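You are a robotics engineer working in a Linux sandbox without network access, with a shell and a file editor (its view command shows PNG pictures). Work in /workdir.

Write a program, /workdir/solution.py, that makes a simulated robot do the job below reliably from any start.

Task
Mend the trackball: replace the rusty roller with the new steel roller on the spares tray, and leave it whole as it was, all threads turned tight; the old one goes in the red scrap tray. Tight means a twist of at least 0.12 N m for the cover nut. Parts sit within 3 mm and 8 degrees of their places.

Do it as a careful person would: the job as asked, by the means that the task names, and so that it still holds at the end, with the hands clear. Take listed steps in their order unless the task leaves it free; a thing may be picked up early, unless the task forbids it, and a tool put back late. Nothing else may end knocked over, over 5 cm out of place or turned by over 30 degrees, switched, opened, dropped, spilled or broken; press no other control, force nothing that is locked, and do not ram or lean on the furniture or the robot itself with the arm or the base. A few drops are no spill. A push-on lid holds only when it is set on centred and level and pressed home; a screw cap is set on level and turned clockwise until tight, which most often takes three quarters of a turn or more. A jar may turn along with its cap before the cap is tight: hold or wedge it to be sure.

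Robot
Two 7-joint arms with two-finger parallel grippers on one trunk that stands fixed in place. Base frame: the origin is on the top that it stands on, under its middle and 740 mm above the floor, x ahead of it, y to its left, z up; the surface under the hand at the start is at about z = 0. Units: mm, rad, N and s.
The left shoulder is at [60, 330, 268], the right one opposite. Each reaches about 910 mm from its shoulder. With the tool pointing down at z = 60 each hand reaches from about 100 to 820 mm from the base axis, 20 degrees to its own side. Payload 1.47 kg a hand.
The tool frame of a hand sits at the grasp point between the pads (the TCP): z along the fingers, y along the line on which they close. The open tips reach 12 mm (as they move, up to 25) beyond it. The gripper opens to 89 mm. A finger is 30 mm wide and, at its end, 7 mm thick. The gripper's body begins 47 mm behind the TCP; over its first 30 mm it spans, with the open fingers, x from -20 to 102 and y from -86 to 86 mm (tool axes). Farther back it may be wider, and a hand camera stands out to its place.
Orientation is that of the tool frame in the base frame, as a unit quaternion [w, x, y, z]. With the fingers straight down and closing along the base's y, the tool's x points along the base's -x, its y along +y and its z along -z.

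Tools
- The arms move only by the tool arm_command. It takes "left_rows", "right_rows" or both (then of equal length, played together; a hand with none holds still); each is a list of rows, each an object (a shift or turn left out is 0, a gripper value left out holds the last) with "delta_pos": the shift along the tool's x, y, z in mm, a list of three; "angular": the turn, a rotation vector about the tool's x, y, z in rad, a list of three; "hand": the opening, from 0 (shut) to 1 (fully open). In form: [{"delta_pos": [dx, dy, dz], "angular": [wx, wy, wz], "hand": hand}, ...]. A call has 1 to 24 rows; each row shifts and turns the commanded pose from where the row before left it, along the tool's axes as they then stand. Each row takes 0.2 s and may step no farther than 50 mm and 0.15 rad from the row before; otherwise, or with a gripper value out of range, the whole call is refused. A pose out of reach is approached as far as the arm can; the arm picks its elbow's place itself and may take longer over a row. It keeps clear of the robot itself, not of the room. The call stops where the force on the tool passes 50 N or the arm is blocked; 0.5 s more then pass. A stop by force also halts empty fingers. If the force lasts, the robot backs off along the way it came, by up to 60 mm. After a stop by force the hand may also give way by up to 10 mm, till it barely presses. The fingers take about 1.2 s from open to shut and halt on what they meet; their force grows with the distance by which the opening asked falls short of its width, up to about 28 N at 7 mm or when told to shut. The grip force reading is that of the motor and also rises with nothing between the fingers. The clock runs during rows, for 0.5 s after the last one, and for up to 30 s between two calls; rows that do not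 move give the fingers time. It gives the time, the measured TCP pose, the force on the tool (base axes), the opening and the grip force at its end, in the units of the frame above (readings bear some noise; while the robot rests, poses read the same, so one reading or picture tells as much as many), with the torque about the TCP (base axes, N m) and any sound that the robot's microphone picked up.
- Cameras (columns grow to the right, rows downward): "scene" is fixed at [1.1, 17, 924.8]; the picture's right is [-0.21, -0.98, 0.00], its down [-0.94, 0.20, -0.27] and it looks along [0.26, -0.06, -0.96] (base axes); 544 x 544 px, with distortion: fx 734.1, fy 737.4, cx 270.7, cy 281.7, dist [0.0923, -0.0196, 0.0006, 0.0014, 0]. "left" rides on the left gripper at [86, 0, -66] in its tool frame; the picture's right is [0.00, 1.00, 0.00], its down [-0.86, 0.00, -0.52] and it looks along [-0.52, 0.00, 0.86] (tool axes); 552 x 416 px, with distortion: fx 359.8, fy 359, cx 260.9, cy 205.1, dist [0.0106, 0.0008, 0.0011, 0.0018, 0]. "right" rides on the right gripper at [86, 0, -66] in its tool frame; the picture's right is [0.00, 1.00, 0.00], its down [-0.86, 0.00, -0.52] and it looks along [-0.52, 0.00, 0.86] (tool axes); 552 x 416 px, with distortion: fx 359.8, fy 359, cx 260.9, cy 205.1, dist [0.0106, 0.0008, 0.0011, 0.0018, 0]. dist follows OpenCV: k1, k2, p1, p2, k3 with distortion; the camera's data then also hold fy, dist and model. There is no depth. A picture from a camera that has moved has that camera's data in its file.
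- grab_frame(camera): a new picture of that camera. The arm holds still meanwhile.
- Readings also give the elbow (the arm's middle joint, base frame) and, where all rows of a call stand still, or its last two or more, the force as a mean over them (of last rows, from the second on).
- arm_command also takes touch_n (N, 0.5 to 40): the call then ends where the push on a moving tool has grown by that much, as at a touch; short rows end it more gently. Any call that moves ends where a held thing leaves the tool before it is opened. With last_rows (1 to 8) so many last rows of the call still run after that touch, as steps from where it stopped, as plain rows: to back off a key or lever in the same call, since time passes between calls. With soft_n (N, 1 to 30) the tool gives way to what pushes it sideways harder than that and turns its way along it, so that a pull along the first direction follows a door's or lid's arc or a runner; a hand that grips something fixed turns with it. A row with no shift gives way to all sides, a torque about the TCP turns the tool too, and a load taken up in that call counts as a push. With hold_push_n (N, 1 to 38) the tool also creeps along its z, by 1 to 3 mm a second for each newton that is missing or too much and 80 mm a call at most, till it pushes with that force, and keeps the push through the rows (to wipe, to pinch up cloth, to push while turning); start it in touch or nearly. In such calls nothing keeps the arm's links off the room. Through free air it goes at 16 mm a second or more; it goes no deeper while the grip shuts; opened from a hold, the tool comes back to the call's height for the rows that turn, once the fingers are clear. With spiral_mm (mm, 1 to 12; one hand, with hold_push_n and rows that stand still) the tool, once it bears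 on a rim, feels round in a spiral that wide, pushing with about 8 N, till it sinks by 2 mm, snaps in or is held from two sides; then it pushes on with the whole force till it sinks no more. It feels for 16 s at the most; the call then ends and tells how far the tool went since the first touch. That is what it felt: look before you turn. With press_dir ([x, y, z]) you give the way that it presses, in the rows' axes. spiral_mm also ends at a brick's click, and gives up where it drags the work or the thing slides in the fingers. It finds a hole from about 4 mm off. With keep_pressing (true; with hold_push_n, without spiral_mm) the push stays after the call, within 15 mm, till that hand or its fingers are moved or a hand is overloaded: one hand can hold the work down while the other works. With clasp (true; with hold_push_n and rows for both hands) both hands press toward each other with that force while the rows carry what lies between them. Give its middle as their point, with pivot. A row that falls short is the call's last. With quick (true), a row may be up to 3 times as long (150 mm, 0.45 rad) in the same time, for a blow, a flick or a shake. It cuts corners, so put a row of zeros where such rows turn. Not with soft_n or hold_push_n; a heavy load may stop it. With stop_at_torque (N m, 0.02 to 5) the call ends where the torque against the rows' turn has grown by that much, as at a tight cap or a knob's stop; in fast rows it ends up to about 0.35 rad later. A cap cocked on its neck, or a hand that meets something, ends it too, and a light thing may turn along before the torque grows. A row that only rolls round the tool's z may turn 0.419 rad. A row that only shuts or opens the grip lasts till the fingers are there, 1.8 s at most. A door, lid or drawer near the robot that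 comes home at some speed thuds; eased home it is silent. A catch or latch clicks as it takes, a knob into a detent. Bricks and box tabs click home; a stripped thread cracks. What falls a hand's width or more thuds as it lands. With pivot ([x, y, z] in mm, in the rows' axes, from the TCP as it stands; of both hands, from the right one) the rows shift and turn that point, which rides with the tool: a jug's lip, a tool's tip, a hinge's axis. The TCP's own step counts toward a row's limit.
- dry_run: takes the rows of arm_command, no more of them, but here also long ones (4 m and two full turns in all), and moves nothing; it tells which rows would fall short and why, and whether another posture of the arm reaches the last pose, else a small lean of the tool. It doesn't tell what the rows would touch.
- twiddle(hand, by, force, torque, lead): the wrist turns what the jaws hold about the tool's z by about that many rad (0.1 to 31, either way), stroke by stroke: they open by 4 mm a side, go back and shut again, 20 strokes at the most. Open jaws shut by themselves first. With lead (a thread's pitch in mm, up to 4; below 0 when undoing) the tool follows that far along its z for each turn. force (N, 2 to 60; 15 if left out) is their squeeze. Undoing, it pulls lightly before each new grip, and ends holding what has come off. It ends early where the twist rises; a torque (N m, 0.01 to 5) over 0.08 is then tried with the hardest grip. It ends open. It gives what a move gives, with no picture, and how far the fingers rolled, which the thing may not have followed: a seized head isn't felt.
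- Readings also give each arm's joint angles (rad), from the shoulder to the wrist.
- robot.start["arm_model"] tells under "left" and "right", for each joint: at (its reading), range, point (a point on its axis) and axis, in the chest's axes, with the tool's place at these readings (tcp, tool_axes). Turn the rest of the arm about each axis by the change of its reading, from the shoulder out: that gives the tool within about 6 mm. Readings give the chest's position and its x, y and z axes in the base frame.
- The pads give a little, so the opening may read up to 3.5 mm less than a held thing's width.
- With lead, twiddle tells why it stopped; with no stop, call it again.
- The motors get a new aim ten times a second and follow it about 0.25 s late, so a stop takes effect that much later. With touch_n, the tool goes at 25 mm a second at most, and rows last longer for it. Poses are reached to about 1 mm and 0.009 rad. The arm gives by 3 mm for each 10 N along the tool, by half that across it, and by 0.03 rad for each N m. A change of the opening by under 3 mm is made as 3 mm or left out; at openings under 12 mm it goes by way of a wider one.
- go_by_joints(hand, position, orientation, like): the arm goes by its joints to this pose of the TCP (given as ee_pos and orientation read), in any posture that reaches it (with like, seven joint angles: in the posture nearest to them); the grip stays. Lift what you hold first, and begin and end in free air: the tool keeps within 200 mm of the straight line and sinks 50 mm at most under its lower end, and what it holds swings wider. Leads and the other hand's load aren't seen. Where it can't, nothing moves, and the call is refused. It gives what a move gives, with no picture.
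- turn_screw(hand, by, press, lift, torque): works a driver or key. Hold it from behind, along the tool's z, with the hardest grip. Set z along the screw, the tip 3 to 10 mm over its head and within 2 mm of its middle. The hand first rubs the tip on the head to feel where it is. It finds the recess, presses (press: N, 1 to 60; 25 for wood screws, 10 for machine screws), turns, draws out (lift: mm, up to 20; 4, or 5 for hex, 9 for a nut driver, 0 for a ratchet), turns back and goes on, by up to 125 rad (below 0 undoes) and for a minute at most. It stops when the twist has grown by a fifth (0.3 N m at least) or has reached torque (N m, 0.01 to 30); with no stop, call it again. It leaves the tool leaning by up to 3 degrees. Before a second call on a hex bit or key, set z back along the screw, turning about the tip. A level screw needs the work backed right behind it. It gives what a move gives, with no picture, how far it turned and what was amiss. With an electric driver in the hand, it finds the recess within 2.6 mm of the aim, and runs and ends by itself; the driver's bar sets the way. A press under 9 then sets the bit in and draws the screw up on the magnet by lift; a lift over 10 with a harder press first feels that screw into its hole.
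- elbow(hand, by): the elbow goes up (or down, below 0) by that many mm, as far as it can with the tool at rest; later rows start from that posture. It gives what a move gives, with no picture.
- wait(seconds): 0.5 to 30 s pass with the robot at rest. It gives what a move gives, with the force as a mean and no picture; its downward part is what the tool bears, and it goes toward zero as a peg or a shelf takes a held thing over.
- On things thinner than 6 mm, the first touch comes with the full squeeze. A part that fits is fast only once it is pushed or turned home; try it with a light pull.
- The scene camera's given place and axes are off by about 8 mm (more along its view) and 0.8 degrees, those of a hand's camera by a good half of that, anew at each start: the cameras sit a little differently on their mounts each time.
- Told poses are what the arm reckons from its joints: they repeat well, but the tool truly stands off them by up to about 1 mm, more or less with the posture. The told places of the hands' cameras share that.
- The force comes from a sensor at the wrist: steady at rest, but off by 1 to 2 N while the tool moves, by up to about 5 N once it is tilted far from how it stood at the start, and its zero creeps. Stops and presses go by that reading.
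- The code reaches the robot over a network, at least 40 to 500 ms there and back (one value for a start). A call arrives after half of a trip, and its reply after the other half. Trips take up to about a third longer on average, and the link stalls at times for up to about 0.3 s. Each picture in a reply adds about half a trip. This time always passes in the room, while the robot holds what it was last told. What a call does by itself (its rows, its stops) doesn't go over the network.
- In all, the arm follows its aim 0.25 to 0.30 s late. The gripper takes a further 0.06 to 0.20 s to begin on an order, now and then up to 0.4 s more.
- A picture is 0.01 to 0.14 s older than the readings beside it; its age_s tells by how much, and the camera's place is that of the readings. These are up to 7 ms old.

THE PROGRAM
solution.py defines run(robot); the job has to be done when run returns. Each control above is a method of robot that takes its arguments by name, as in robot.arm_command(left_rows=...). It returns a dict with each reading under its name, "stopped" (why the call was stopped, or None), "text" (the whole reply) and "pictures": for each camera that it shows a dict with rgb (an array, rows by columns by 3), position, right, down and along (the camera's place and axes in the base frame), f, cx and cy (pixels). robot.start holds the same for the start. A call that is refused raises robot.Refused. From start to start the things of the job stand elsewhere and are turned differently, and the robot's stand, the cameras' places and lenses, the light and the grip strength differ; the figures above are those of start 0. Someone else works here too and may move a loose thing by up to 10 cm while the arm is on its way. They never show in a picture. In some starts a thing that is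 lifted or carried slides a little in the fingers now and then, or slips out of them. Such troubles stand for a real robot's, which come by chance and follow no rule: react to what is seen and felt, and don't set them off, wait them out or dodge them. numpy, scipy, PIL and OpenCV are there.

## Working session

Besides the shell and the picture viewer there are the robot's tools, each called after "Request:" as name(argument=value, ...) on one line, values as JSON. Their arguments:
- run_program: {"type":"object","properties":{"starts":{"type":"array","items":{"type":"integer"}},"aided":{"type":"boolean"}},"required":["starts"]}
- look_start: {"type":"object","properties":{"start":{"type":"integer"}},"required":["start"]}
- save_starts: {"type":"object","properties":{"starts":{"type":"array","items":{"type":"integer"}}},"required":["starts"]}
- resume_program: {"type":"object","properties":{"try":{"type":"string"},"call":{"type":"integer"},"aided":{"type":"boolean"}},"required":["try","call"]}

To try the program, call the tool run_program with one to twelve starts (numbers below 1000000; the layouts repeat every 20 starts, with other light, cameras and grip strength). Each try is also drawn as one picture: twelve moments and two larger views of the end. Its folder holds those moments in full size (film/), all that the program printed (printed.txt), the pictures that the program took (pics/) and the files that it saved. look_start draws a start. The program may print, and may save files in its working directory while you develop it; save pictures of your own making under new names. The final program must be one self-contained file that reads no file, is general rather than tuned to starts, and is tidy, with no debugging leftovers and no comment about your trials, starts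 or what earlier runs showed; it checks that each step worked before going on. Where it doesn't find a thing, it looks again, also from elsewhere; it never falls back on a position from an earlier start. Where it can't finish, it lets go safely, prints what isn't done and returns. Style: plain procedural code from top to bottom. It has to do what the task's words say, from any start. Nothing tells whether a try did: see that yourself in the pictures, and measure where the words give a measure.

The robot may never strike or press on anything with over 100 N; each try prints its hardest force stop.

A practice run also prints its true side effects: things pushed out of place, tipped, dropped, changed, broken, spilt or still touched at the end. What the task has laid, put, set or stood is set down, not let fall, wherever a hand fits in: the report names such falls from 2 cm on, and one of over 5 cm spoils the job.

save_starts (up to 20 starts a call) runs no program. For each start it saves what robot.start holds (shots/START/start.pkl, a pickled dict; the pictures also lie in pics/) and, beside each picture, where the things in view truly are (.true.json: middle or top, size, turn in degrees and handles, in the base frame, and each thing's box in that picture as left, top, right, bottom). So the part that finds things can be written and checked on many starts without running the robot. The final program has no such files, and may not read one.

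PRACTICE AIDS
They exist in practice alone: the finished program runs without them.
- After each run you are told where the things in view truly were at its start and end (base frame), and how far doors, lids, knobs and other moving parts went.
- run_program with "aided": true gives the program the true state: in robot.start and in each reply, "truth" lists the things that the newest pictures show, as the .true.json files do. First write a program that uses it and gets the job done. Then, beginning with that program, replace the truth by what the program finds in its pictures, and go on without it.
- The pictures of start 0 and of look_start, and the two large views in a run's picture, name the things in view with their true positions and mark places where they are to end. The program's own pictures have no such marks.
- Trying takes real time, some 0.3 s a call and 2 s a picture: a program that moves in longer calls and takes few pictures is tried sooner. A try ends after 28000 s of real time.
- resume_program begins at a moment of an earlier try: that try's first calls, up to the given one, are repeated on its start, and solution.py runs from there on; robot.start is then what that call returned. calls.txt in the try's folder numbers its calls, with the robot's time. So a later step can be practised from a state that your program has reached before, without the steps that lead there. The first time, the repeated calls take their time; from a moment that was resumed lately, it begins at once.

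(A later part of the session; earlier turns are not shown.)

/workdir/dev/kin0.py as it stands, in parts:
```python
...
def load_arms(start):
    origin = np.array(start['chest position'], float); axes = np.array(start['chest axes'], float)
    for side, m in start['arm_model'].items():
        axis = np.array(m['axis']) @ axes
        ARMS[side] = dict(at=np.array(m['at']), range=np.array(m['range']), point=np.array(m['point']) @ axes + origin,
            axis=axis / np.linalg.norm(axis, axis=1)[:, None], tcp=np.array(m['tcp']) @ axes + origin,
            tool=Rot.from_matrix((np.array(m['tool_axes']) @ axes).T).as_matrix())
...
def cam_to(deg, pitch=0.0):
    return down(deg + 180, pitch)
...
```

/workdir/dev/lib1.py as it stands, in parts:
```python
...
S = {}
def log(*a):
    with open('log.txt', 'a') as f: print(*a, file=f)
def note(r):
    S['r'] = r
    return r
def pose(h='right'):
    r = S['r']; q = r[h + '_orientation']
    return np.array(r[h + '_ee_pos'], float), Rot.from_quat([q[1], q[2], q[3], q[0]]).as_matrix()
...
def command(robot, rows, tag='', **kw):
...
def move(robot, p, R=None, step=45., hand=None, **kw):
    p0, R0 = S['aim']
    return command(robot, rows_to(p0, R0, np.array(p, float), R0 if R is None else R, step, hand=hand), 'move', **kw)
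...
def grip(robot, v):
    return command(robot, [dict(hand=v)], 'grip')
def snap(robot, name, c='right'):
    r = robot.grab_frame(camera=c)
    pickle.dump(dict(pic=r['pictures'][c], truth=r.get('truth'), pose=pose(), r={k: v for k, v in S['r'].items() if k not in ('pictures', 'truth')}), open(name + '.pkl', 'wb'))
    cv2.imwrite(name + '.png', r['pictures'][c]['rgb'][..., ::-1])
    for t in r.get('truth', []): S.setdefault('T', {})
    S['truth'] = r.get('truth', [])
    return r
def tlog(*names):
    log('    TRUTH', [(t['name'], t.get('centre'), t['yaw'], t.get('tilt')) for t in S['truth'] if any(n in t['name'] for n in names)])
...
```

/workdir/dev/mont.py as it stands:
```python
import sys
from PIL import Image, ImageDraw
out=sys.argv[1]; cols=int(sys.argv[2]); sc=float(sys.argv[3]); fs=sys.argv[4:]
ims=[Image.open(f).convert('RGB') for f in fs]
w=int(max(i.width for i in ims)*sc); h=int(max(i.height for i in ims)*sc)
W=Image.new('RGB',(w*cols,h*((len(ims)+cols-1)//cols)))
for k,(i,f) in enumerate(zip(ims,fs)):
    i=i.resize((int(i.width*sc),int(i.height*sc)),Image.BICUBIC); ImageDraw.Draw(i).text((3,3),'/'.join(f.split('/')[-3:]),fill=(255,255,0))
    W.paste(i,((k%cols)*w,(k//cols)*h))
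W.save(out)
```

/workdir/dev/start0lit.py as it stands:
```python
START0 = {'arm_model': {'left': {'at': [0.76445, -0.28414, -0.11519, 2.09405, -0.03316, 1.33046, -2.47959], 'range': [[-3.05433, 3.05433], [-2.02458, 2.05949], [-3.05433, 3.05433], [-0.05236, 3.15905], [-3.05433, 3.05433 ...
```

```bash
cd /workdir; cat > dev/e11.py <<'E'
def roll(a, per=0.41):
    n = int(np.ceil(abs(a) / per)); return [dict(angular=[0, 0, a / n])] * n
def run(robot):
    note(robot.arm_command(right_rows=[{}])); load_arms(START0)
    S['aim'] = pose()
    C = np.array([248, -97.6, 0.]); K = np.array([172, 135, 0.])
    move(robot, C + [0, 0, 100]); move(robot, K + [0, 0, 100], cam_to(0), hand=0.8)
    move(robot, K + [0, 0, 52], step=15); grip(robot, 0); move(robot, K + [0, 0, 92], step=15)
    move(robot, C + [0, 0, 92], cam_to(-16), step=30); snap(robot, 'b_hover')
    move(robot, C + [0, 0, 64], step=15); move(robot, C + [0, 0, 52], step=1, touch_n=1.5); grip(robot, 0.8)
    move(robot, C + [0, 0, 100], step=25); snap(robot, 'b_left'); tlog('ball', 'roller')
    move(robot, K + [0, 0, 100], cam_to(0), hand=0.85); snap(robot, 'k_hover'); tlog('cover')
    move(robot, K + [0, 0, 30.5], step=15); grip(robot, 0); snap(robot, 'k_grip'); move(robot, K + [0, 0, 108], step=15)
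    move(robot, C + [0, 0, 108], cam_to(-16), step=30); snap(robot, 'k_over'); tlog('cover', 'case')
    move(robot, C + [0, 0, 78], step=10); snap(robot, 'k_near'); tlog('cover', 'case')
    R = cam_to(-16)
    for a, b in [(3, 0), (0, 3), (1.5, 0), (0, -1.5), (0, 0)]:
        G = C + a * R[:, 0] + b * R[:, 1]
        move(robot, G + [0, 0, 76], step=5)
        log('TRY', a, b)
        move(robot, G + [0, 0, 60], step=1, touch_n=2); snap(robot, f'k_{a}_{b}'); tlog('cover', 'case')
        log('   offset', R.T @ (pose()[0] - C))
        if (a, b) != (0, 0): move(robot, S['aim'][0] * [1, 1, 0] + [0, 0, 76], step=3)
    grip(robot, 0.85); move(robot, C + [0, 0, 110], step=25); snap(robot, 'k_left'); tlog('cover', 'case')
    N = np.array([350, -162, 0.])
    move(robot, N + [0, 0, 90], cam_to(90), hand=0.33); snap(robot, 'n_hover')
    move(robot, N + [0, 0, 28.5], step=15); grip(robot, 0); snap(robot, 'n_grip'); move(robot, N + [0, 0, 95], step=15)
    T = np.array([266.6, -32.3, 0])
    move(robot, T + [0, 0, 95], cam_to(55+90), step=30); snap(robot, 'n_over'); tlog('nut')
    move(robot, T + [0, 0, 78], step=10); snap(robot, 'n_near')
    move(robot, T + [0, 0, 64], step=1, touch_n=2); snap(robot, 'n_touch'); tlog('nut')
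E
cat dev/lib1.py dev/kin0.py dev/start0lit.py dev/e11.py > solution.py
```

```text
(no output)
```

Request:
resume_program(try="011_start0", call=242, aided=true)

```text
start 0: the program ran to its end; ended at 419 s after 57 calls; force stops 0; side effects: tb nut is still touched; picture: runs/013_start0/film.png
truly, at the start (base frame, mm): trackball case middle [248.0, -97.0, 22.0], turned -106.0 degrees; steel roller middle [100.0, -177.0, 8.0], turned 139.0 degrees; ball middle [248.0, -97.0, 41.0], turned -106.0 degrees; trackball cover middle [248.0, -97.0, 46.0], turned -106.0 degrees; cover nut middle [266.0, -32.0, 44.0], turned -106.0 degrees; cover nut middle [230.0, -163.0, 44.0], turned -106.0 degrees; red scrap tray top [323.0, 87.0, 4.0], turned 86.0 degrees; scrap tray middle [323.0, 87.0, 12.0], turned -94.0 degrees; leaflet middle [506.0, -133.0, 133.0], turned -84.0 degrees; spares tray middle [224.0, -320.0, 8.0], turned -84.0 degrees
truly, at the end (base frame, mm): trackball case middle [247.0, -98.0, 22.0], turned -106.0 degrees; ball middle [247.0, -98.0, 41.0], turned -104.0 degrees; trackball cover middle [248.0, -98.0, 46.0], turned -106.0 degrees; cover nut middle [266.0, -32.0, 49.0], turned 55.0 degrees; cover nut middle [350.0, -213.0, 6.0], turned -89.0 degrees; rusty roller middle [323.0, 87.0, 12.0], turned -95.0 degrees; red scrap tray top [323.0, 87.0, 4.0], turned 86.0 degrees; scrap tray middle [323.0, 87.0, 12.0], turned -94.0 degrees; leaflet middle [506.0, -133.0, 133.0], turned -84.0 degrees; spares tray middle [224.0, -320.0, 8.0], turned -84.0 degrees
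```

```bash
cd /workdir; R=runs/013_start0; cat $R/log.txt | cut -c1-220; python dev/mont.py pics/m1.png 3 1.1 $R/b_left.png $R/k_over.png $R/k_near.png $R/k_3_0.png $R/k_0_3.png $R/k_0_0.png $R/n_hover.png $R/n_over.png $R/n_touch.png; tail -4 $R/calls.txt
```

```text
360.0 move: p [248.3 -97.6 100.9] aim-p [-0.3  0.  -0.9] [ 6. -1. -6.] F [0.5, 0.2, 0.4] T [0.0, 0.08, 0.0] gap 22.7 0.0  
362.6 move: p [171.5 135.5 100.1] aim-p [ 0.5 -0.5 -0.1] [ 4. -2. -4.] F [0.4, 0.5, 0.2] T [-0.04, 0.05, 0.01] gap 70.7 0.0  
364.0 move: p [171.4 134.1  51.1] aim-p [0.6 0.9 0.9] [ 2. -0. -8.] F [0.6, 0.2, 0.4] T [-0.02, 0.09, 0.01] gap 70.7 0.0  
366.0 grip: p [171.6 134.5  52.5] aim-p [ 0.4  0.5 -0.5] [-2.  0. -6.] F [0.5, -0.1, 3.3] T [0.02, 0.09, 0.0] gap 50.6 27.2  
367.3 move: p [171.4 134.6  92.3] aim-p [ 0.6  0.4 -0.3] [ 6. -2. -6.] F [0.4, 0.6, -0.9] T [-0.07, 0.04, 0.0] gap 50.6 28.0  
369.7 move: p [248.  -97.6  92.2] aim-p [ 0.  -0.  -0.2] [ 3. -5. -5.] F [0.5, 0.4, -0.8] T [-0.05, 0.08, 0.0] gap 50.6 27.5  
370.8 move: p [248.  -97.7  64.4] aim-p [-0.   0.1 -0.4] [ 2. -2. -5.] F [0.3, 0.5, -0.9] T [-0.05, 0.02, 0.0] gap 50.6 27.3  
372.9 move: p [247.9 -97.6  58.4] aim-p [0. 0. 0.] [0. 0. 0.] F [-0.3, 0.7, 0.0] T [-0.03, 0.04, 0.01] gap 50.6 27.9 stopped in row 8 (right hand): the force on the tool changed by as muc 
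374.3 grip: p [247.9 -97.6  58.4] aim-p [0. 0. 0.] [0. 0. 0.] F [0.2, 0.3, 0.4] T [-0.04, 0.03, 0.01] gap 71.0 0.2  
375.4 move: p [247.9 -97.7 100.8] aim-p [ 0.1  0.1 -0.8] [-2.  2.  0.] F [0.4, 0.4, 0.0] T [-0.06, 0.06, -0.01] gap 71.0 0.0  
    TRUTH [('trackball case', [248.0, -98.0, 22.0], -106.0, 0), ('steel roller', [270.0, -104.0, 22.0], 74.0, 4), ('steel roller', [242.0, -75.0, 22.0], 14.0, 0), ('steel roller', [231.0, -114.0, 22.0], 134.0, 0), ('ball
377.3 move: p [172.2 135.6  99.6] aim-p [-0.2 -0.6  0.4] [4. 4. 4.] F [0.5, 0.3, 0.4] T [-0.03, 0.08, 0.01] gap 75.2 0.2  
    TRUTH [('trackball cover', [171.0, 133.0, 12.0], -90.0, 0)]
379.0 move: p [172.9 134.9  30.4] aim-p [-0.9  0.1  0.1] [0. 4. 4.] F [0.3, 0.4, 0.2] T [-0.04, 0.04, -0.01] gap 75.2 0.0  
381.0 grip: p [172.9 134.7  30.5] aim-p [-0.9  0.3 -0. ] [0. 4. 4.] F [0.4, 0.5, 0.2] T [0.01, 0.02, 0.0] gap 57.3 27.4  
383.1 move: p [172.3 135.5 108.1] aim-p [-0.3 -0.5 -0.1] [0. 4. 2.] F [0.6, 0.2, -0.8] T [-0.02, 0.09, 0.0] gap 57.3 27.7  
385.5 move: p [247.4 -97.9 108.6] aim-p [ 0.6  0.3 -0.6] [ 2.  2. -2.] F [0.3, 0.6, -0.5] T [-0.08, 0.04, -0.01] gap 57.3 27.7  
    TRUTH [('trackball case', [248.0, -98.0, 22.0], -106.0, 0), ('trackball cover', [246.0, -98.0, 90.0], -106.0, 0)]
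387.1 move: p [247.8 -97.5  78.5] aim-p [ 0.2 -0.1 -0.5] [ 4.  1. -2.] F [0.3, 0.2, -0.8] T [-0.03, 0.04, 0.0] gap 57.3 27.4  
    TRUTH [('trackball case', [248.0, -98.0, 22.0], -106.0, 0), ('trackball cover', [246.0, -98.0, 60.0], -106.0, 0)]
388.0 move: p [251.  -98.3  76.1] aim-p [-0.1 -0.1 -0.1] [ 4. -1. -2.] F [-0.7, 0.7, -0.7] T [-0.01, 0.08, -0.01] gap 57.3 27.5  
TRY 3 0
389.4 move: p [250.9 -98.   74. ] aim-p [0. 0. 0.] [0. 0. 0.] F [-0.8, 0.6, 0.6] T [-0.07, 0.12, -0.01] gap 57.3 27.1 stopped in row 4 (right hand): the force on the tool changed by as muc 
    TRUTH [('trackball case', [248.0, -98.0, 22.0], -106.0, 0), ('trackball cover', [249.0, -98.0, 55.0], -106.0, 0)]
   offset [  2.898  -0.415 -74.   ]
390.5 move: p [250.9 -98.2  76.2] aim-p [ 0.   0.2 -0.2] [-2.  2. -2.] F [0.2, 0.2, -0.7] T [-0.03, 0.03, -0.01] gap 57.3 28.0  
391.3 move: p [248.  -99.6  77. ] aim-p [-0.8 -0.9 -1. ] [-7.  7. -2.] F [2.7, 2.1, 0.2] T [0.06, -0.01, 0.0] gap 57.3 27.5  
TRY 0 3
392.8 move: p [248.  -99.6  75.6] aim-p [0. 0. 0.] [0. 0. 0.] F [1.1, 1.8, -0.2] T [0.01, 0.02, -0.01] gap 57.3 27.1 stopped in row 5 (right hand): the force on the tool changed by as muc 
    TRUTH [('trackball case', [248.0, -98.0, 22.0], -106.0, 0), ('trackball cover', [246.0, -100.0, 57.0], -106.0, 0)]
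   offset [  0.551   1.923 -75.6  ]
393.8 move: p [248.1 -99.8  76.1] aim-p [-0.1  0.2 -0.1] [ 3. -5. 10.] F [1.7, 2.7, 0.1] T [0.02, 0.02, -0.03] gap 57.3 27.5  
394.6 move: p [248.4 -99.5  75.3] aim-p [1.  1.5 0.7] [ 5. -7. 12.] F [1.4, 1.6, -0.3] T [0.05, 0.02, -0.02] gap 57.3 27.4  
TRY 1.5 0
395.9 move: p [248.7 -98.9  74.3] aim-p [0. 0. 0.] [0. 0. 0.] F [0.6, 1.0, -0.5] T [0.02, 0.07, -0.01] gap 57.3 27.2 stopped in row 4 (right hand): the force on the tool changed by as muc 
    TRUTH [('trackball case', [248.0, -98.0, 22.0], -106.0, 0), ('trackball cover', [247.0, -99.0, 56.0], -106.0, 0)]
   offset [  1.031   1.057 -74.3  ]
396.9 move: p [248.4 -99.   75.7] aim-p [0.3 0.1 0.3] [0. 0. 0.] F [0.3, 0.3, -0.7] T [0.0, 0.04, 0.0] gap 57.3 27.2  
397.6 move: p [248.5 -96.6  75.7] aim-p [-0.1  0.4  0.3] [0. 0. 0.] F [0.4, 0.0, -0.8] T [0.01, 0.07, 0.0] gap 57.3 27.2  
TRY 0 -1.5
399.1 move: p [248.7 -96.8  73.6] aim-p [0. 0. 0.] [0. 0. 0.] F [0.6, -0.2, -0.1] T [-0.02, 0.03, -0.02] gap 57.3 27.4 stopped in row 4 (right hand): the force on the tool changed by as muc 
    TRUTH [('trackball case', [248.0, -98.0, 22.0], -106.0, 0), ('trackball cover', [247.0, -97.0, 55.0], -106.0, 0)]
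   offset [  0.452  -0.962 -73.6  ]
400.0 move: p [248.3 -96.9  75.9] aim-p [0.4 0.1 0.1] [ 0.  0. -2.] F [0.4, 0.2, -0.7] T [-0.02, 0.06, -0.01] gap 57.3 27.3  
400.8 move: p [248.4 -96.8  76. ] aim-p [-0.4 -0.8  0. ] [ 0.  0. -2.] F [0.3, 0.2, -0.7] T [-0.03, 0.06, -0.01] gap 57.3 27.8  
TRY 0 0
402.2 move: p [248.  -97.3  74.5] aim-p [0. 0. 0.] [0. 0. 0.] F [0.7, 0.1, -0.9] T [-0.04, 0.04, 0.01] gap 57.3 27.7 stopped in row 4 (right hand): the force on the tool changed by as muc 
    TRUTH [('trackball case', [248.0, -98.0, 22.0], -106.0, 0), ('trackball cover', [246.0, -97.0, 56.0], -106.0, 0)]
   offset [ -0.083  -0.288 -74.5  ]
403.6 grip: p [248.1 -97.2  74.6] aim-p [-0.1 -0.1 -0.1] [0. 0. 0.] F [0.4, 0.3, 0.1] T [-0.04, 0.05, 0.01] gap 75.5 0.0  
404.6 move: p [247.9 -97.7 109.2] aim-p [0.1 0.1 0.8] [-0. -0.  2.] F [0.4, 0.3, 0.1] T [-0.04, 0.05, -0.01] gap 75.5 0.0  
    TRUTH [('trackball case', [248.0, -98.0, 22.0], -106.0, 0), ('trackball cover', [248.0, -98.0, 46.0], -106.0, 0)]
408.1 move: p [ 350.  -161.6   89.9] aim-p [-0.  -0.4  0.1] [ 0. -3. -3.] F [0.2, -0.1, 0.1] T [0.01, 0.03, -0.01] gap 29.4 0.1  
409.8 move: p [ 350.1 -161.6   28.7] aim-p [-0.1 -0.4 -0.2] [ 0. -3. -0.] F [0.4, 0.2, 0.1] T [-0.01, 0.06, 0.01] gap 29.4 0.0  
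411.2 grip: p [ 350.1 -161.8   28.4] aim-p [-0.1 -0.2  0.1] [ 0. -3.  1.] F [0.3, 0.2, 0.1] T [-0.02, 0.05, 0.0] gap 18.2 28.1  
413.0 move: p [ 349.8 -161.4   95.8] aim-p [ 0.2 -0.6 -0.8] [0. 0. 1.] F [0.5, 0.3, 0.2] T [-0.04, 0.06, -0.01] gap 18.2 28.2  
415.1 move: p [266.2 -32.1  95.2] aim-p [ 0.4 -0.2 -0.2] [-4. -1. -3.] F [0.6, 0.1, 0.1] T [-0.02, 0.07, 0.0] gap 18.2 27.6  
    TRUTH [('cover nut', [266.0, -32.0, 73.0], 55.0, 0), ('cover nut', [350.0, -213.0, 6.0], -89.0, 0)]
416.2 move: p [266.3 -32.5  78. ] aim-p [0.3 0.2 0. ] [-4. -1. -2.] F [0.1, 0.1, 0.0] T [-0.01, 0.01, 0.0] gap 18.2 28.2  
418.6 move: p [266.6 -32.3  71.8] aim-p [0. 0. 0.] [0. 0. 0.] F [1.2, 0.7, 0.1] T [-0.03, 0.04, 0.0] gap 18.2 28.3 stopped in row 8 (right hand): the force on the tool changed by as muc 
    TRUTH [('cover nut', [266.0, -32.0, 49.0], 55.0, 0), ('cover nut', [350.0, -213.0, 6.0], -89.0, 0)]
296 416.2 s arm_command
297 416.3 s grab_frame
298 418.6 s arm_command
299 418.7 s grab_frame
```

View /workdir/pics/m1.png

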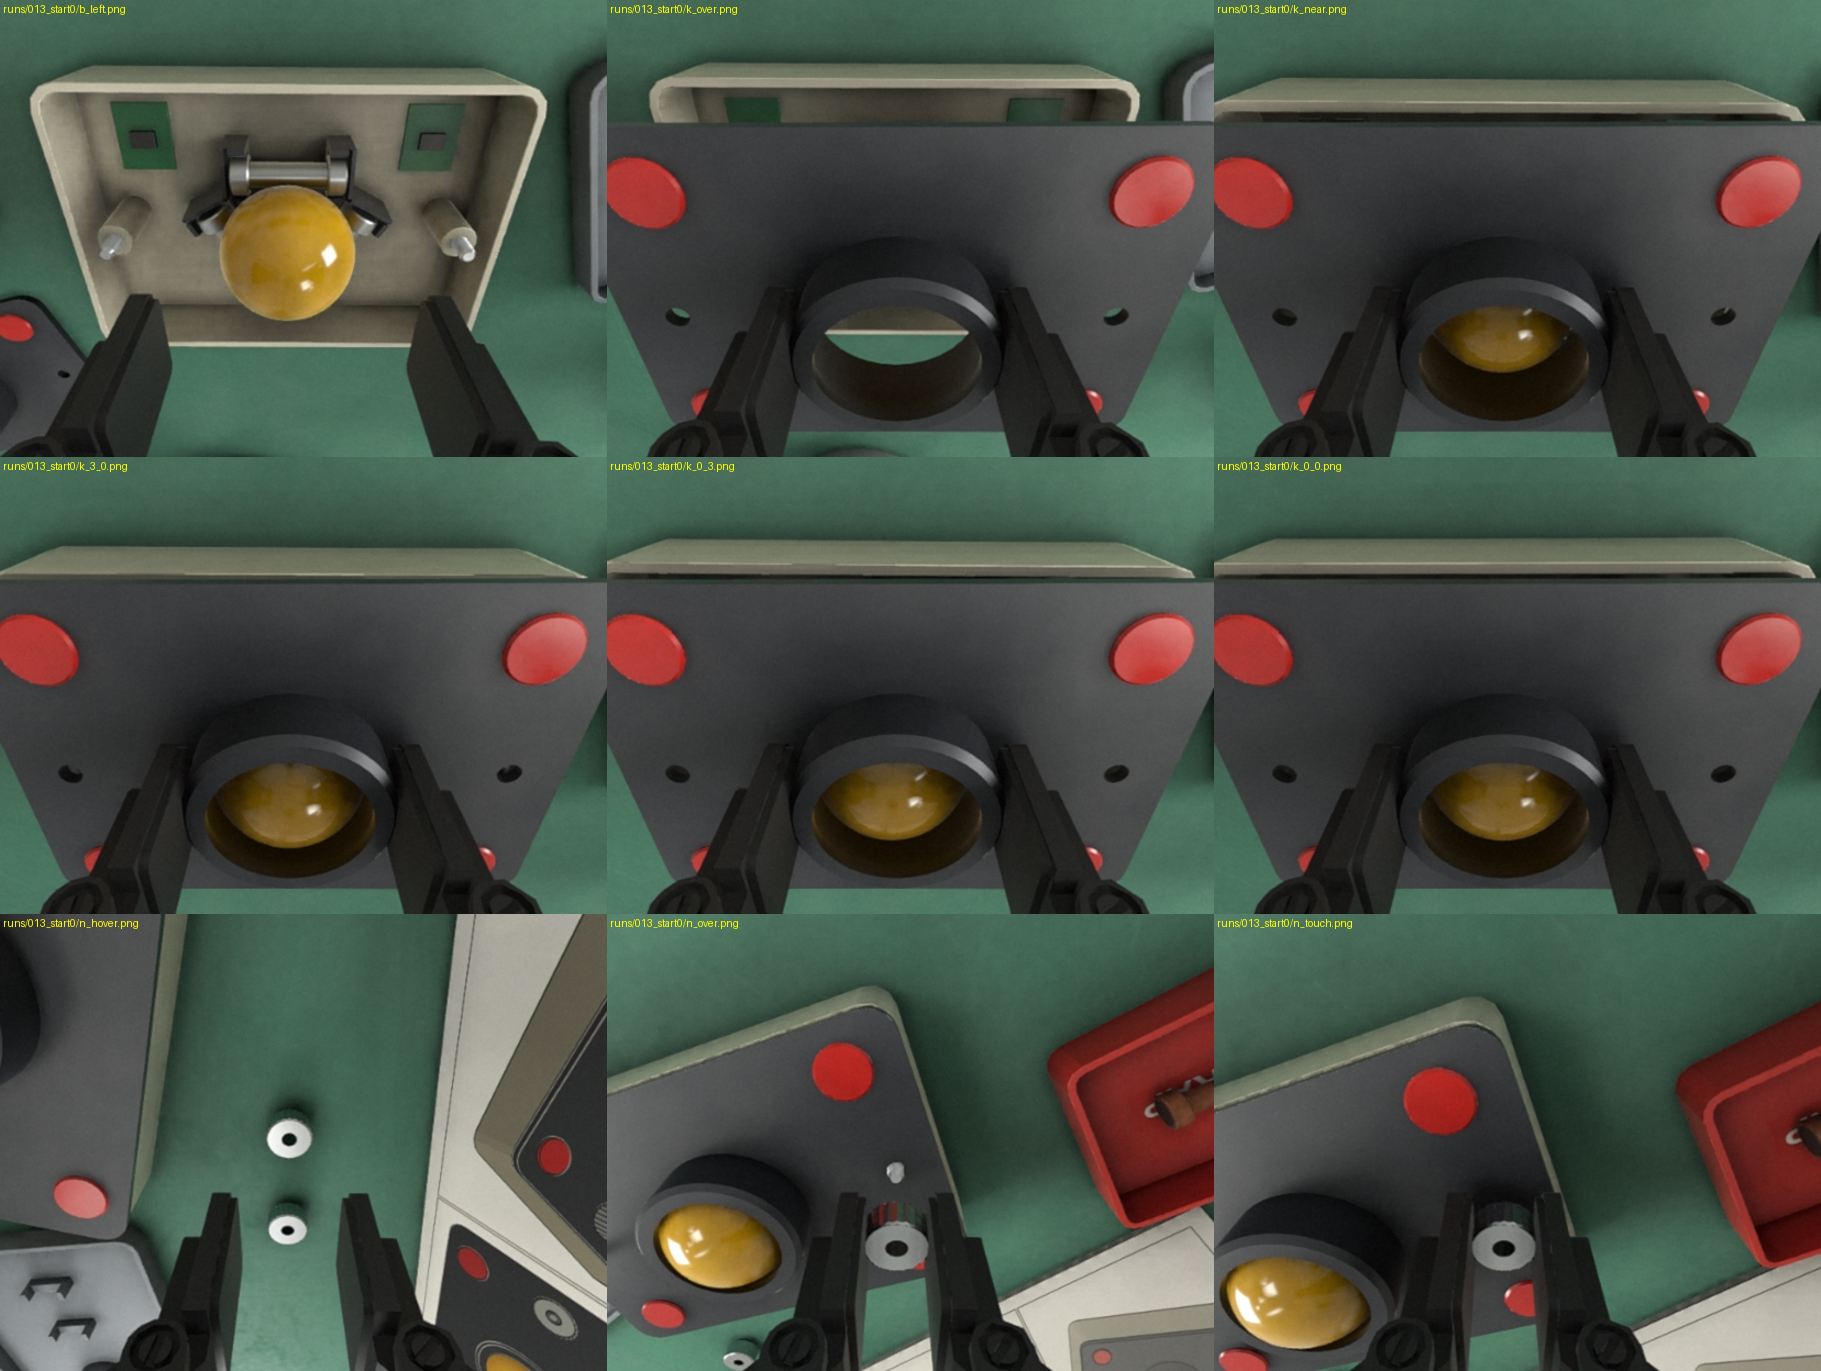

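```bash
cd /workdir; cat > dev/e12.py <<'E'
def roll(a, per=0.41, dz=0):
    n = int(np.ceil(abs(a) / per)); return [dict(angular=[0, 0, a / n], delta_pos=[0, 0, dz / n])] * n
def run(robot):
    note(robot.arm_command(right_rows=[{}])); load_arms(START0)
    S['aim'] = pose(); T = pose()[0].copy(); R = cam_to(145)
    A = np.radians(220)
    r = command(robot, [{}] * 4, 'press', hold_push_n=3); log(r['text'][:300])
    for k in range(14):
        if k: grip(robot, 0)
        r = command(robot, roll(A), f'turn{k}', hold_push_n=3, stop_at_torque=0.08) if k < 2 else command(robot, roll(A, dz=0.6), f'turn{k}', stop_at_torque=0.08)
        snap(robot, f't{k}'); log('   TRUTH', [(t['centre'], t['yaw'], t['tilt']) for t in S['truth'] if t['name'] in ('cover nut', 'trackball case')])
        if r['stopped']: log(r['text']); break
        z = pose()[0][2]
        grip(robot, 0.3)
        a = S['aim']
        command(robot, roll(-A), 'back')
        move(robot, [T[0], T[1], z], R)
    for k in range(6):
        r = command(robot, roll(0.06, 0.02), f'tight{k}')
        snap(robot, f'u{k}'); log('   TRUTH', [(t['centre'], t['yaw'], t['tilt']) for t in S['truth'] if t['name'] in ('cover nut', 'trackball case')])
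E
cat dev/lib1.py dev/kin0.py dev/start0lit.py dev/e12.py > solution.py
```

```text
(no output)
```

Request:
resume_program(try="013_start0", call=299, aided=true)

```text
start 0: the program ran to its end; ended at 513 s after 70 calls; force stops 1, the hardest at 51 N; side effects: none; picture: runs/014_start0/film.png
truly, at the start (base frame, mm): trackball case middle [248.0, -97.0, 22.0], turned -106.0 degrees; steel roller middle [100.0, -177.0, 8.0], turned 139.0 degrees; ball middle [248.0, -97.0, 41.0], turned -106.0 degrees; trackball cover middle [248.0, -97.0, 46.0], turned -106.0 degrees; cover nut middle [266.0, -32.0, 44.0], turned -106.0 degrees; cover nut middle [230.0, -163.0, 44.0], turned -106.0 degrees; red scrap tray top [323.0, 87.0, 4.0], turned 86.0 degrees; scrap tray middle [323.0, 87.0, 12.0], turned -94.0 degrees; leaflet middle [506.0, -133.0, 133.0], turned -84.0 degrees; spares tray middle [224.0, -320.0, 8.0], turned -84.0 degrees
truly, at the end (base frame, mm): trackball case middle [252.0, -123.0, 22.0], turned -114.0 degrees; steel roller middle [273.0, -133.0, 22.0], turned 66.0 degrees; steel roller middle [249.0, -100.0, 22.0], turned 6.0 degrees; steel roller middle [233.0, -137.0, 22.0], turned 126.0 degrees; ball middle [252.0, -123.0, 41.0], turned -133.0 degrees; trackball cover middle [170.0, 134.0, 12.0], turned -90.0 degrees; rusty roller middle [323.0, 87.0, 12.0], turned -95.0 degrees; red scrap tray top [323.0, 87.0, 4.0], turned 86.0 degrees; scrap tray middle [323.0, 87.0, 12.0], turned -94.0 degrees; leaflet middle [506.0, -133.0, 133.0], turned -84.0 degrees; spares tray middle [222.0, -326.0, 8.0], turned -84.0 degrees
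```

```bash
cd /workdir; R=runs/014_start0; cat $R/log.txt | grep -v -e ' back' -e ' move' | cut -c1-200
```

```text
422.9 press: p [277.9  -7.1  68.9] aim-p [0. 0. 0.] [0. 0. 0.] F [0.1, 0.2, 0.4] T [-0.03, 0.02, -0.01] gap 0.0 22.5  
time_s: 422.9
left_ee_pos: [351.5, 329.9, 470.0]
left_orientation: [0.002, -0.313, 0.95, 0.0]
left_wrist_force: [0.1, -0.2, 0.0]
left_mean force: [0.04, -0.12, 0.03]
left_wrist_torque: [0.02, 0.01, -0.02]
left_finger_gap: 89.0
left_finger_force: 0.0
left_joint angles: [0.045, -0.501, -0.028, 1.799, 
425.7 turn0: p [279.   -7.   61.1] aim-p [0. 0. 0.] [0. 0. 0.] F [0.1, 0.3, 0.1] T [-0.06, 0.01, 0.0] gap 0.0 22.0  
   TRUTH [([248.0, -98.0, 22.0], -106.0, 0)]
427.3 grip: p [278.9  -6.7  61.3] aim-p [ 0.1 -0.3 -0.2] [ 0.  0. -4.] F [0.1, 0.1, 0.0] T [0.0, 0.01, -0.01] gap 26.9 0.0  
432.0 grip: p [277.   -7.3  61.4] aim-p [ 0.8 -0.2 -0.3] [ 2. -1. -3.] F [0.2, 0.2, 0.1] T [-0.03, 0.03, 0.0] gap 0.0 22.7  
435.2 turn1: p [279.4  -4.8  54.7] aim-p [0. 0. 0.] [0. 0. 0.] F [2.2, 3.4, 1.5] T [0.04, -0.03, 0.03] gap 0.0 21.9  
   TRUTH [([245.0, -100.0, 22.0], -105.0, 0)]
437.2 grip: p [280.5  -2.9  55.5] aim-p [-1.1 -1.9 -0.8] [-8.  3.  3.] F [2.1, 3.2, 0.0] T [0.05, 0.01, 0.0] gap 26.9 0.1  
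441.8 grip: p [275.7 -10.   52.2] aim-p [2.1 2.5 2.5] [13. -4. -2.] F [0.2, 0.2, 0.2] T [-0.02, 0.05, -0.01] gap 0.0 22.7  
444.4 turn2: p [275.9  -9.7  51.8] aim-p [1.9 2.2 2.3] [10. -0.  1.] F [-0.2, 0.0, 0.4] T [0.01, -0.02, 0.0] gap 0.0 22.7  
   TRUTH [([249.0, -113.0, 22.0], -110.0, 0)]
445.9 grip: p [277.   -8.2  51.9] aim-p [0.8 0.7 2.2] [ 6.  1. -2.] F [1.8, 2.4, 0.1] T [0.05, 0.0, -0.01] gap 26.9 0.0  
450.8 grip: p [276.2  -9.6  49.5] aim-p [1.6 2.1 2.3] [10. -3. -2.] F [0.2, 0.1, 0.1] T [-0.01, 0.03, 0.0] gap 0.0 21.6  
453.5 turn3: p [275.9 -10.   48.3] aim-p [1.9 2.5 2.9] [10. -3. -4.] F [0.5, 0.0, 0.4] T [0.01, 0.08, 0.0] gap 0.0 21.3  
   TRUTH [([250.0, -117.0, 22.0], -112.0, 0)]
455.0 grip: p [276.2  -9.3  48.8] aim-p [1.6 1.8 2.4] [10. -0. -5.] F [1.8, 1.5, 0.7] T [0.0, 0.05, 0.0] gap 26.9 0.1  
460.1 grip: p [275.5  -9.8  45.6] aim-p [2.3 2.3 2.7] [12. -2. -3.] F [0.3, 0.3, 0.3] T [-0.04, 0.06, -0.01] gap 0.0 22.8  
462.7 turn4: p [275.8  -9.9  44.6] aim-p [2.  2.4 3.1] [10. -3. -2.] F [0.2, 0.1, 0.3] T [-0.02, 0.02, -0.01] gap 0.0 22.6  
   TRUTH [([250.0, -119.0, 22.0], -113.0, 0)]
464.3 grip: p [275.8  -9.9  44.6] aim-p [2.  2.4 3.1] [ 9. -4. -5.] F [0.2, 0.1, 0.2] T [-0.01, 0.03, -0.01] gap 26.9 0.0  
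468.9 grip: p [276.1 -10.5  41.1] aim-p [1.7 3.  3.5] [13.  2.  0.] F [0.1, 0.0, 0.2] T [0.0, 0.01, -0.01] gap 0.0 22.8  
471.5 turn5: p [275.6 -10.1  40.3] aim-p [2.2 2.6 3.7] [10. -3. -4.] F [0.0, 0.1, 0.1] T [0.0, 0.0, 0.0] gap 0.0 22.5  
   TRUTH [([251.0, -122.0, 22.0], -113.0, 0)]
473.0 grip: p [275.7 -10.   40.3] aim-p [2.1 2.5 3.7] [10. -3. -4.] F [0.0, 0.0, 0.2] T [0.02, 0.0, -0.01] gap 26.9 0.0  
477.9 grip: p [275.7 -10.   36.6] aim-p [2.1 2.5 3.7] [ 8. -0. -8.] F [0.1, 0.0, 0.4] T [-0.01, 0.03, 0.0] gap 0.0 22.8  
480.5 turn6: p [276.1 -10.   35.6] aim-p [1.7 2.5 4.1] [12. -1.  1.] F [0.4, 0.1, 0.5] T [-0.01, 0.05, 0.0] gap 0.0 22.2  
   TRUTH [([251.0, -122.0, 22.0], -113.0, 0)]
481.8 grip: p [276.2 -10.   35.6] aim-p [1.6 2.5 4.1] [12. -1. -4.] F [0.1, 0.0, 0.4] T [0.0, 0.01, 0.01] gap 26.9 0.1  
486.4 grip: p [275.7  -9.8  31.3] aim-p [2.1 2.3 4.3] [10. -1. -5.] F [0.2, 0.1, 0.3] T [-0.02, 0.03, -0.01] gap 0.0 22.3  
489.0 turn7: p [275.7 -10.2  30.8] aim-p [2.1 2.7 4.2] [12. -1.  4.] F [0.2, 0.0, 0.3] T [0.0, 0.04, 0.01] gap 0.0 22.9  
   TRUTH [([251.0, -123.0, 22.0], -114.0, 0)]
490.6 grip: p [275.8 -10.2  30.8] aim-p [2.  2.7 4.2] [12. -1.  1.] F [0.2, 0.0, 0.3] T [0.0, 0.03, 0.01] gap 26.9 0.1  
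495.4 grip: p [276.  -10.6  26.1] aim-p [1.8 3.1 4.7] [10. -1. -2.] F [0.2, 0.2, 0.2] T [-0.03, 0.02, 0.0] gap 0.0 22.7  
498.0 turn8: p [275.7 -10.5  25.4] aim-p [2.1 3.  4.8] [ 9. -5. -2.] F [0.3, 0.0, 0.2] T [-0.02, 0.05, 0.0] gap 0.0 22.8  
   TRUTH [([252.0, -123.0, 22.0], -114.0, 0)]
499.5 grip: p [275.6 -10.1  26.2] aim-p [2.2 2.6 4. ] [ 6. -5. -5.] F [-0.7, 0.3, 1.9] T [0.01, 0.06, 0.02] gap 26.9 0.0  
504.3 grip: p [277.3  -7.   25. ] aim-p [ 0.5 -0.5  0.4] [ 1.  2. -6.] F [2.0, 2.2, 8.2] T [0.15, 0.06, -0.05] gap 0.0 22.3  
505.3 turn9: p [274.8  -9.2  24.9] aim-p [0. 0. 0.] [0. 0. 0.] F [0.1, -1.6, 3.0] T [0.02, 0.09, 0.02] gap 0.0 22.9 stopped in row 2 (right hand): the torque grew by the amount asked; th 
   TRUTH [([252.0, -123.0, 22.0], -114.0, 0)]
time_s: 505.3
left_ee_pos: [351.5, 329.9, 470.1]
left_orientation: [0.002, -0.313, 0.95, 0.0]
left_wrist_force: [-0.1, -0.2, 0.3]
left_wrist_torque: [0.03, 0.0, -0.02]
left_finger_gap: 89.0
left_finger_force: 0.0
left_joint angles: [0.047, -0.501, -0.028, 1.799, -0.014, 1.84, -2.485]
left_elbow: [-35.0, 336.1, 549.8]
right_ee_pos: [274.8, -9.2, 24.9]
right_orientation: [0.0, 0.371, 0.928, -0.003]
right_wrist_force: [0.1, -1.6, 3.0]
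right_wrist_torque: [0.02, 0.09, 0.02]
right_finger_gap: 0.0
right_finger_force: 22.9
right_joint angles: [0.787, 0.155, 0.185, 2.552, -0.066, 0.445, -1.351]
right_elbow: [121.0, -255.2, 550.1]
right joints allow a turn about the tool's z of: [4.538, -1.745]
chest position: [0.1, -0.1, 268.1]
chest axes: [[1.0, 0.0, 0.0], [0.0, 1.0, 0.0], [0.0, 0.0, 1.0]]
stops so far: 1, the hardest at 51 N
stopped in row 2 (right hand): the torque grew by the amount asked; the commanded pose is now the measured one
506.6 tight0: p [275.6  -8.6  25.3] aim-p [-0.8 -0.6 -0.4] [2. 4. 9.] F [-0.3, -0.4, 1.3] T [0.04, 0.08, 0.0] gap 0.0 22.2  
   TRUTH [([252.0, -123.0, 22.0], -114.0, 0)]
508.0 tight1: p [276.   -8.5  25.2] aim-p [-1.2 -0.7 -0.3] [1. 2. 8.] F [0.1, -0.2, 0.3] T [0.02, 0.04, -0.01] gap 0.0 23.0  
   TRUTH [([252.0, -123.0, 22.0], -114.0, 0)]
509.3 tight2: p [275.9  -8.5  25.2] aim-p [-1.1 -0.7 -0.3] [-1.  2.  9.] F [0.0, 0.0, 0.2] T [0.0, 0.02, 0.0] gap 0.0 22.4  
   TRUTH [([252.0, -123.0, 22.0], -114.0, 0)]
510.6 tight3: p [275.8  -8.4  25.2] aim-p [-1.  -0.8 -0.3] [-1.  2.  8.] F [0.1, -0.1, 0.1] T [0.02, 0.03, 0.0] gap 0.0 22.6  
   TRUTH [([252.0, -123.0, 22.0], -114.0, 0)]
512.0 tight4: p [275.7  -8.3  25.2] aim-p [-0.9 -0.9 -0.3] [-0. -1. 13.] F [0.1, -0.1, 0.1] T [0.02, 0.04, -0.01] gap 0.0 22.4  
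   TRUTH [([252.0, -123.0, 22.0], -114.0, 0)]
513.3 tight5: p [275.7  -8.4  25.2] aim-p [-0.9 -0.8 -0.3] [ 1.  1. 11.] F [0.2, -0.2, 0.2] T [0.02, 0.05, 0.0] gap 0.0 22.9  
   TRUTH [([252.0, -123.0, 22.0], -114.0, 0)]
```

View /workdir/runs/014_start0/film.png

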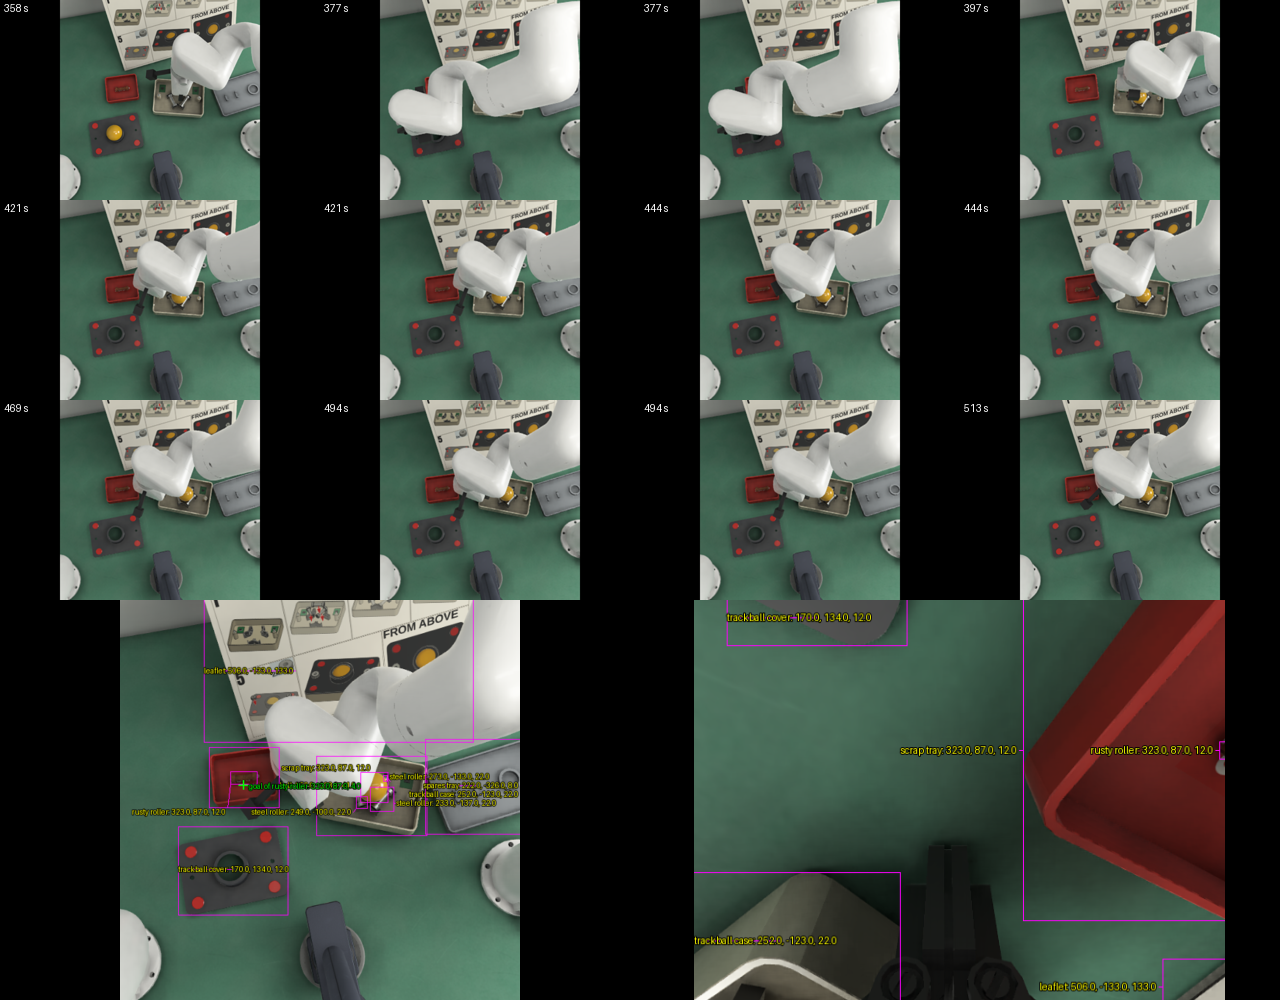

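```bash
cd /workdir; diff <(head -299 runs/013_start0/calls.txt) <(head -299 runs/014_start0/calls.txt) | head -40; cat runs/014_start0/printed.txt | head; ls runs/014_start0/film runs/014_start0/pics | head -40
```

```text
261,299c261,299
< 261 383.1 s arm_command
< 262 385.5 s arm_command
< 263 385.6 s grab_frame
< 264 387.1 s arm_command
< 265 387.1 s grab_frame
< 266 388.0 s arm_command
< 267 389.4 s arm_command
< 268 389.5 s grab_frame
< 269 390.5 s arm_command
< 270 391.3 s arm_command
< 271 392.8 s arm_command
< 272 392.9 s grab_frame
< 273 393.8 s arm_command
< 274 394.6 s arm_command
< 275 395.9 s arm_command
< 276 396.0 s grab_frame
< 277 396.9 s arm_command
< 278 397.6 s arm_command
< 279 399.1 s arm_command
< 280 399.1 s grab_frame
< 281 400.0 s arm_command
< 282 400.8 s arm_command
< 283 402.2 s arm_command
< 284 402.3 s grab_frame
< 285 403.6 s arm_command
< 286 404.6 s arm_command
< 287 404.6 s grab_frame
< 288 408.1 s arm_command
< 289 408.2 s grab_frame
< 290 409.8 s arm_command
< 291 411.2 s arm_command
< 292 411.3 s grab_frame
< 293 413.0 s arm_command
< 294 415.1 s arm_command
< 295 415.1 s grab_frame
< 296 416.2 s arm_command
< 297 416.3 s grab_frame
< 298 418.6 s arm_command
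< 299 418.7 s grab_frame
runs/014_start0/film:
00_358s.png
01_377s.png
02_377s.png
03_397s.png
04_421s.png
05_421s.png
06_444s.png
07_444s.png
08_469s.png
09_494s.png
10_494s.png
11_513s.png

runs/014_start0/pics:
347_right.json
347_right.png
351_right.json
351_right.png
357_right.json
357_right.png
364_right.json
364_right.png
370_right.json
370_right.png
376_right.json
376_right.png
383_right.json
383_right.png
389_right.json
389_right.png
395_right.json
395_right.png
402_right.json
402_right.png
408_right.json
408_right.png
410_right.json
410_right.png
412_right.json
```

```bash
cd /workdir; sed -n 258,266p runs/014_start0/calls.txt; echo; sed -n 258,266p runs/013_start0/calls.txt; ls runs/014_start0/pics | tr '\n' ' '
```

```text
258 379.0 s arm_command
259 381.0 s arm_command
260 381.0 s grab_frame
261 382.6 s arm_command
262 385.0 s arm_command
263 385.1 s grab_frame
264 386.6 s arm_command
265 386.6 s grab_frame
266 387.7 s arm_command

258 379.0 s arm_command
259 381.0 s arm_command
260 381.0 s grab_frame
261 383.1 s arm_command
262 385.5 s arm_command
263 385.6 s grab_frame
264 387.1 s arm_command
265 387.1 s grab_frame
266 388.0 s arm_command
347_right.json 347_right.png 351_right.json 351_right.png 357_right.json 357_right.png 364_right.json 364_right.png 370_right.json 370_right.png 376_right.json 376_right.png 383_right.json 383_right.png 389_right.json 389_right.png 395_right.json 395_right.png 402_right.json 402_right.png 408_right.json 408_right.png 410_right.json 410_right.png 412_right.json 412_right.png 414_right.json 414_right.png 416_right.json 416_right.png 418_right.json 418_right.png 420_right.json 420_right.png 
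```

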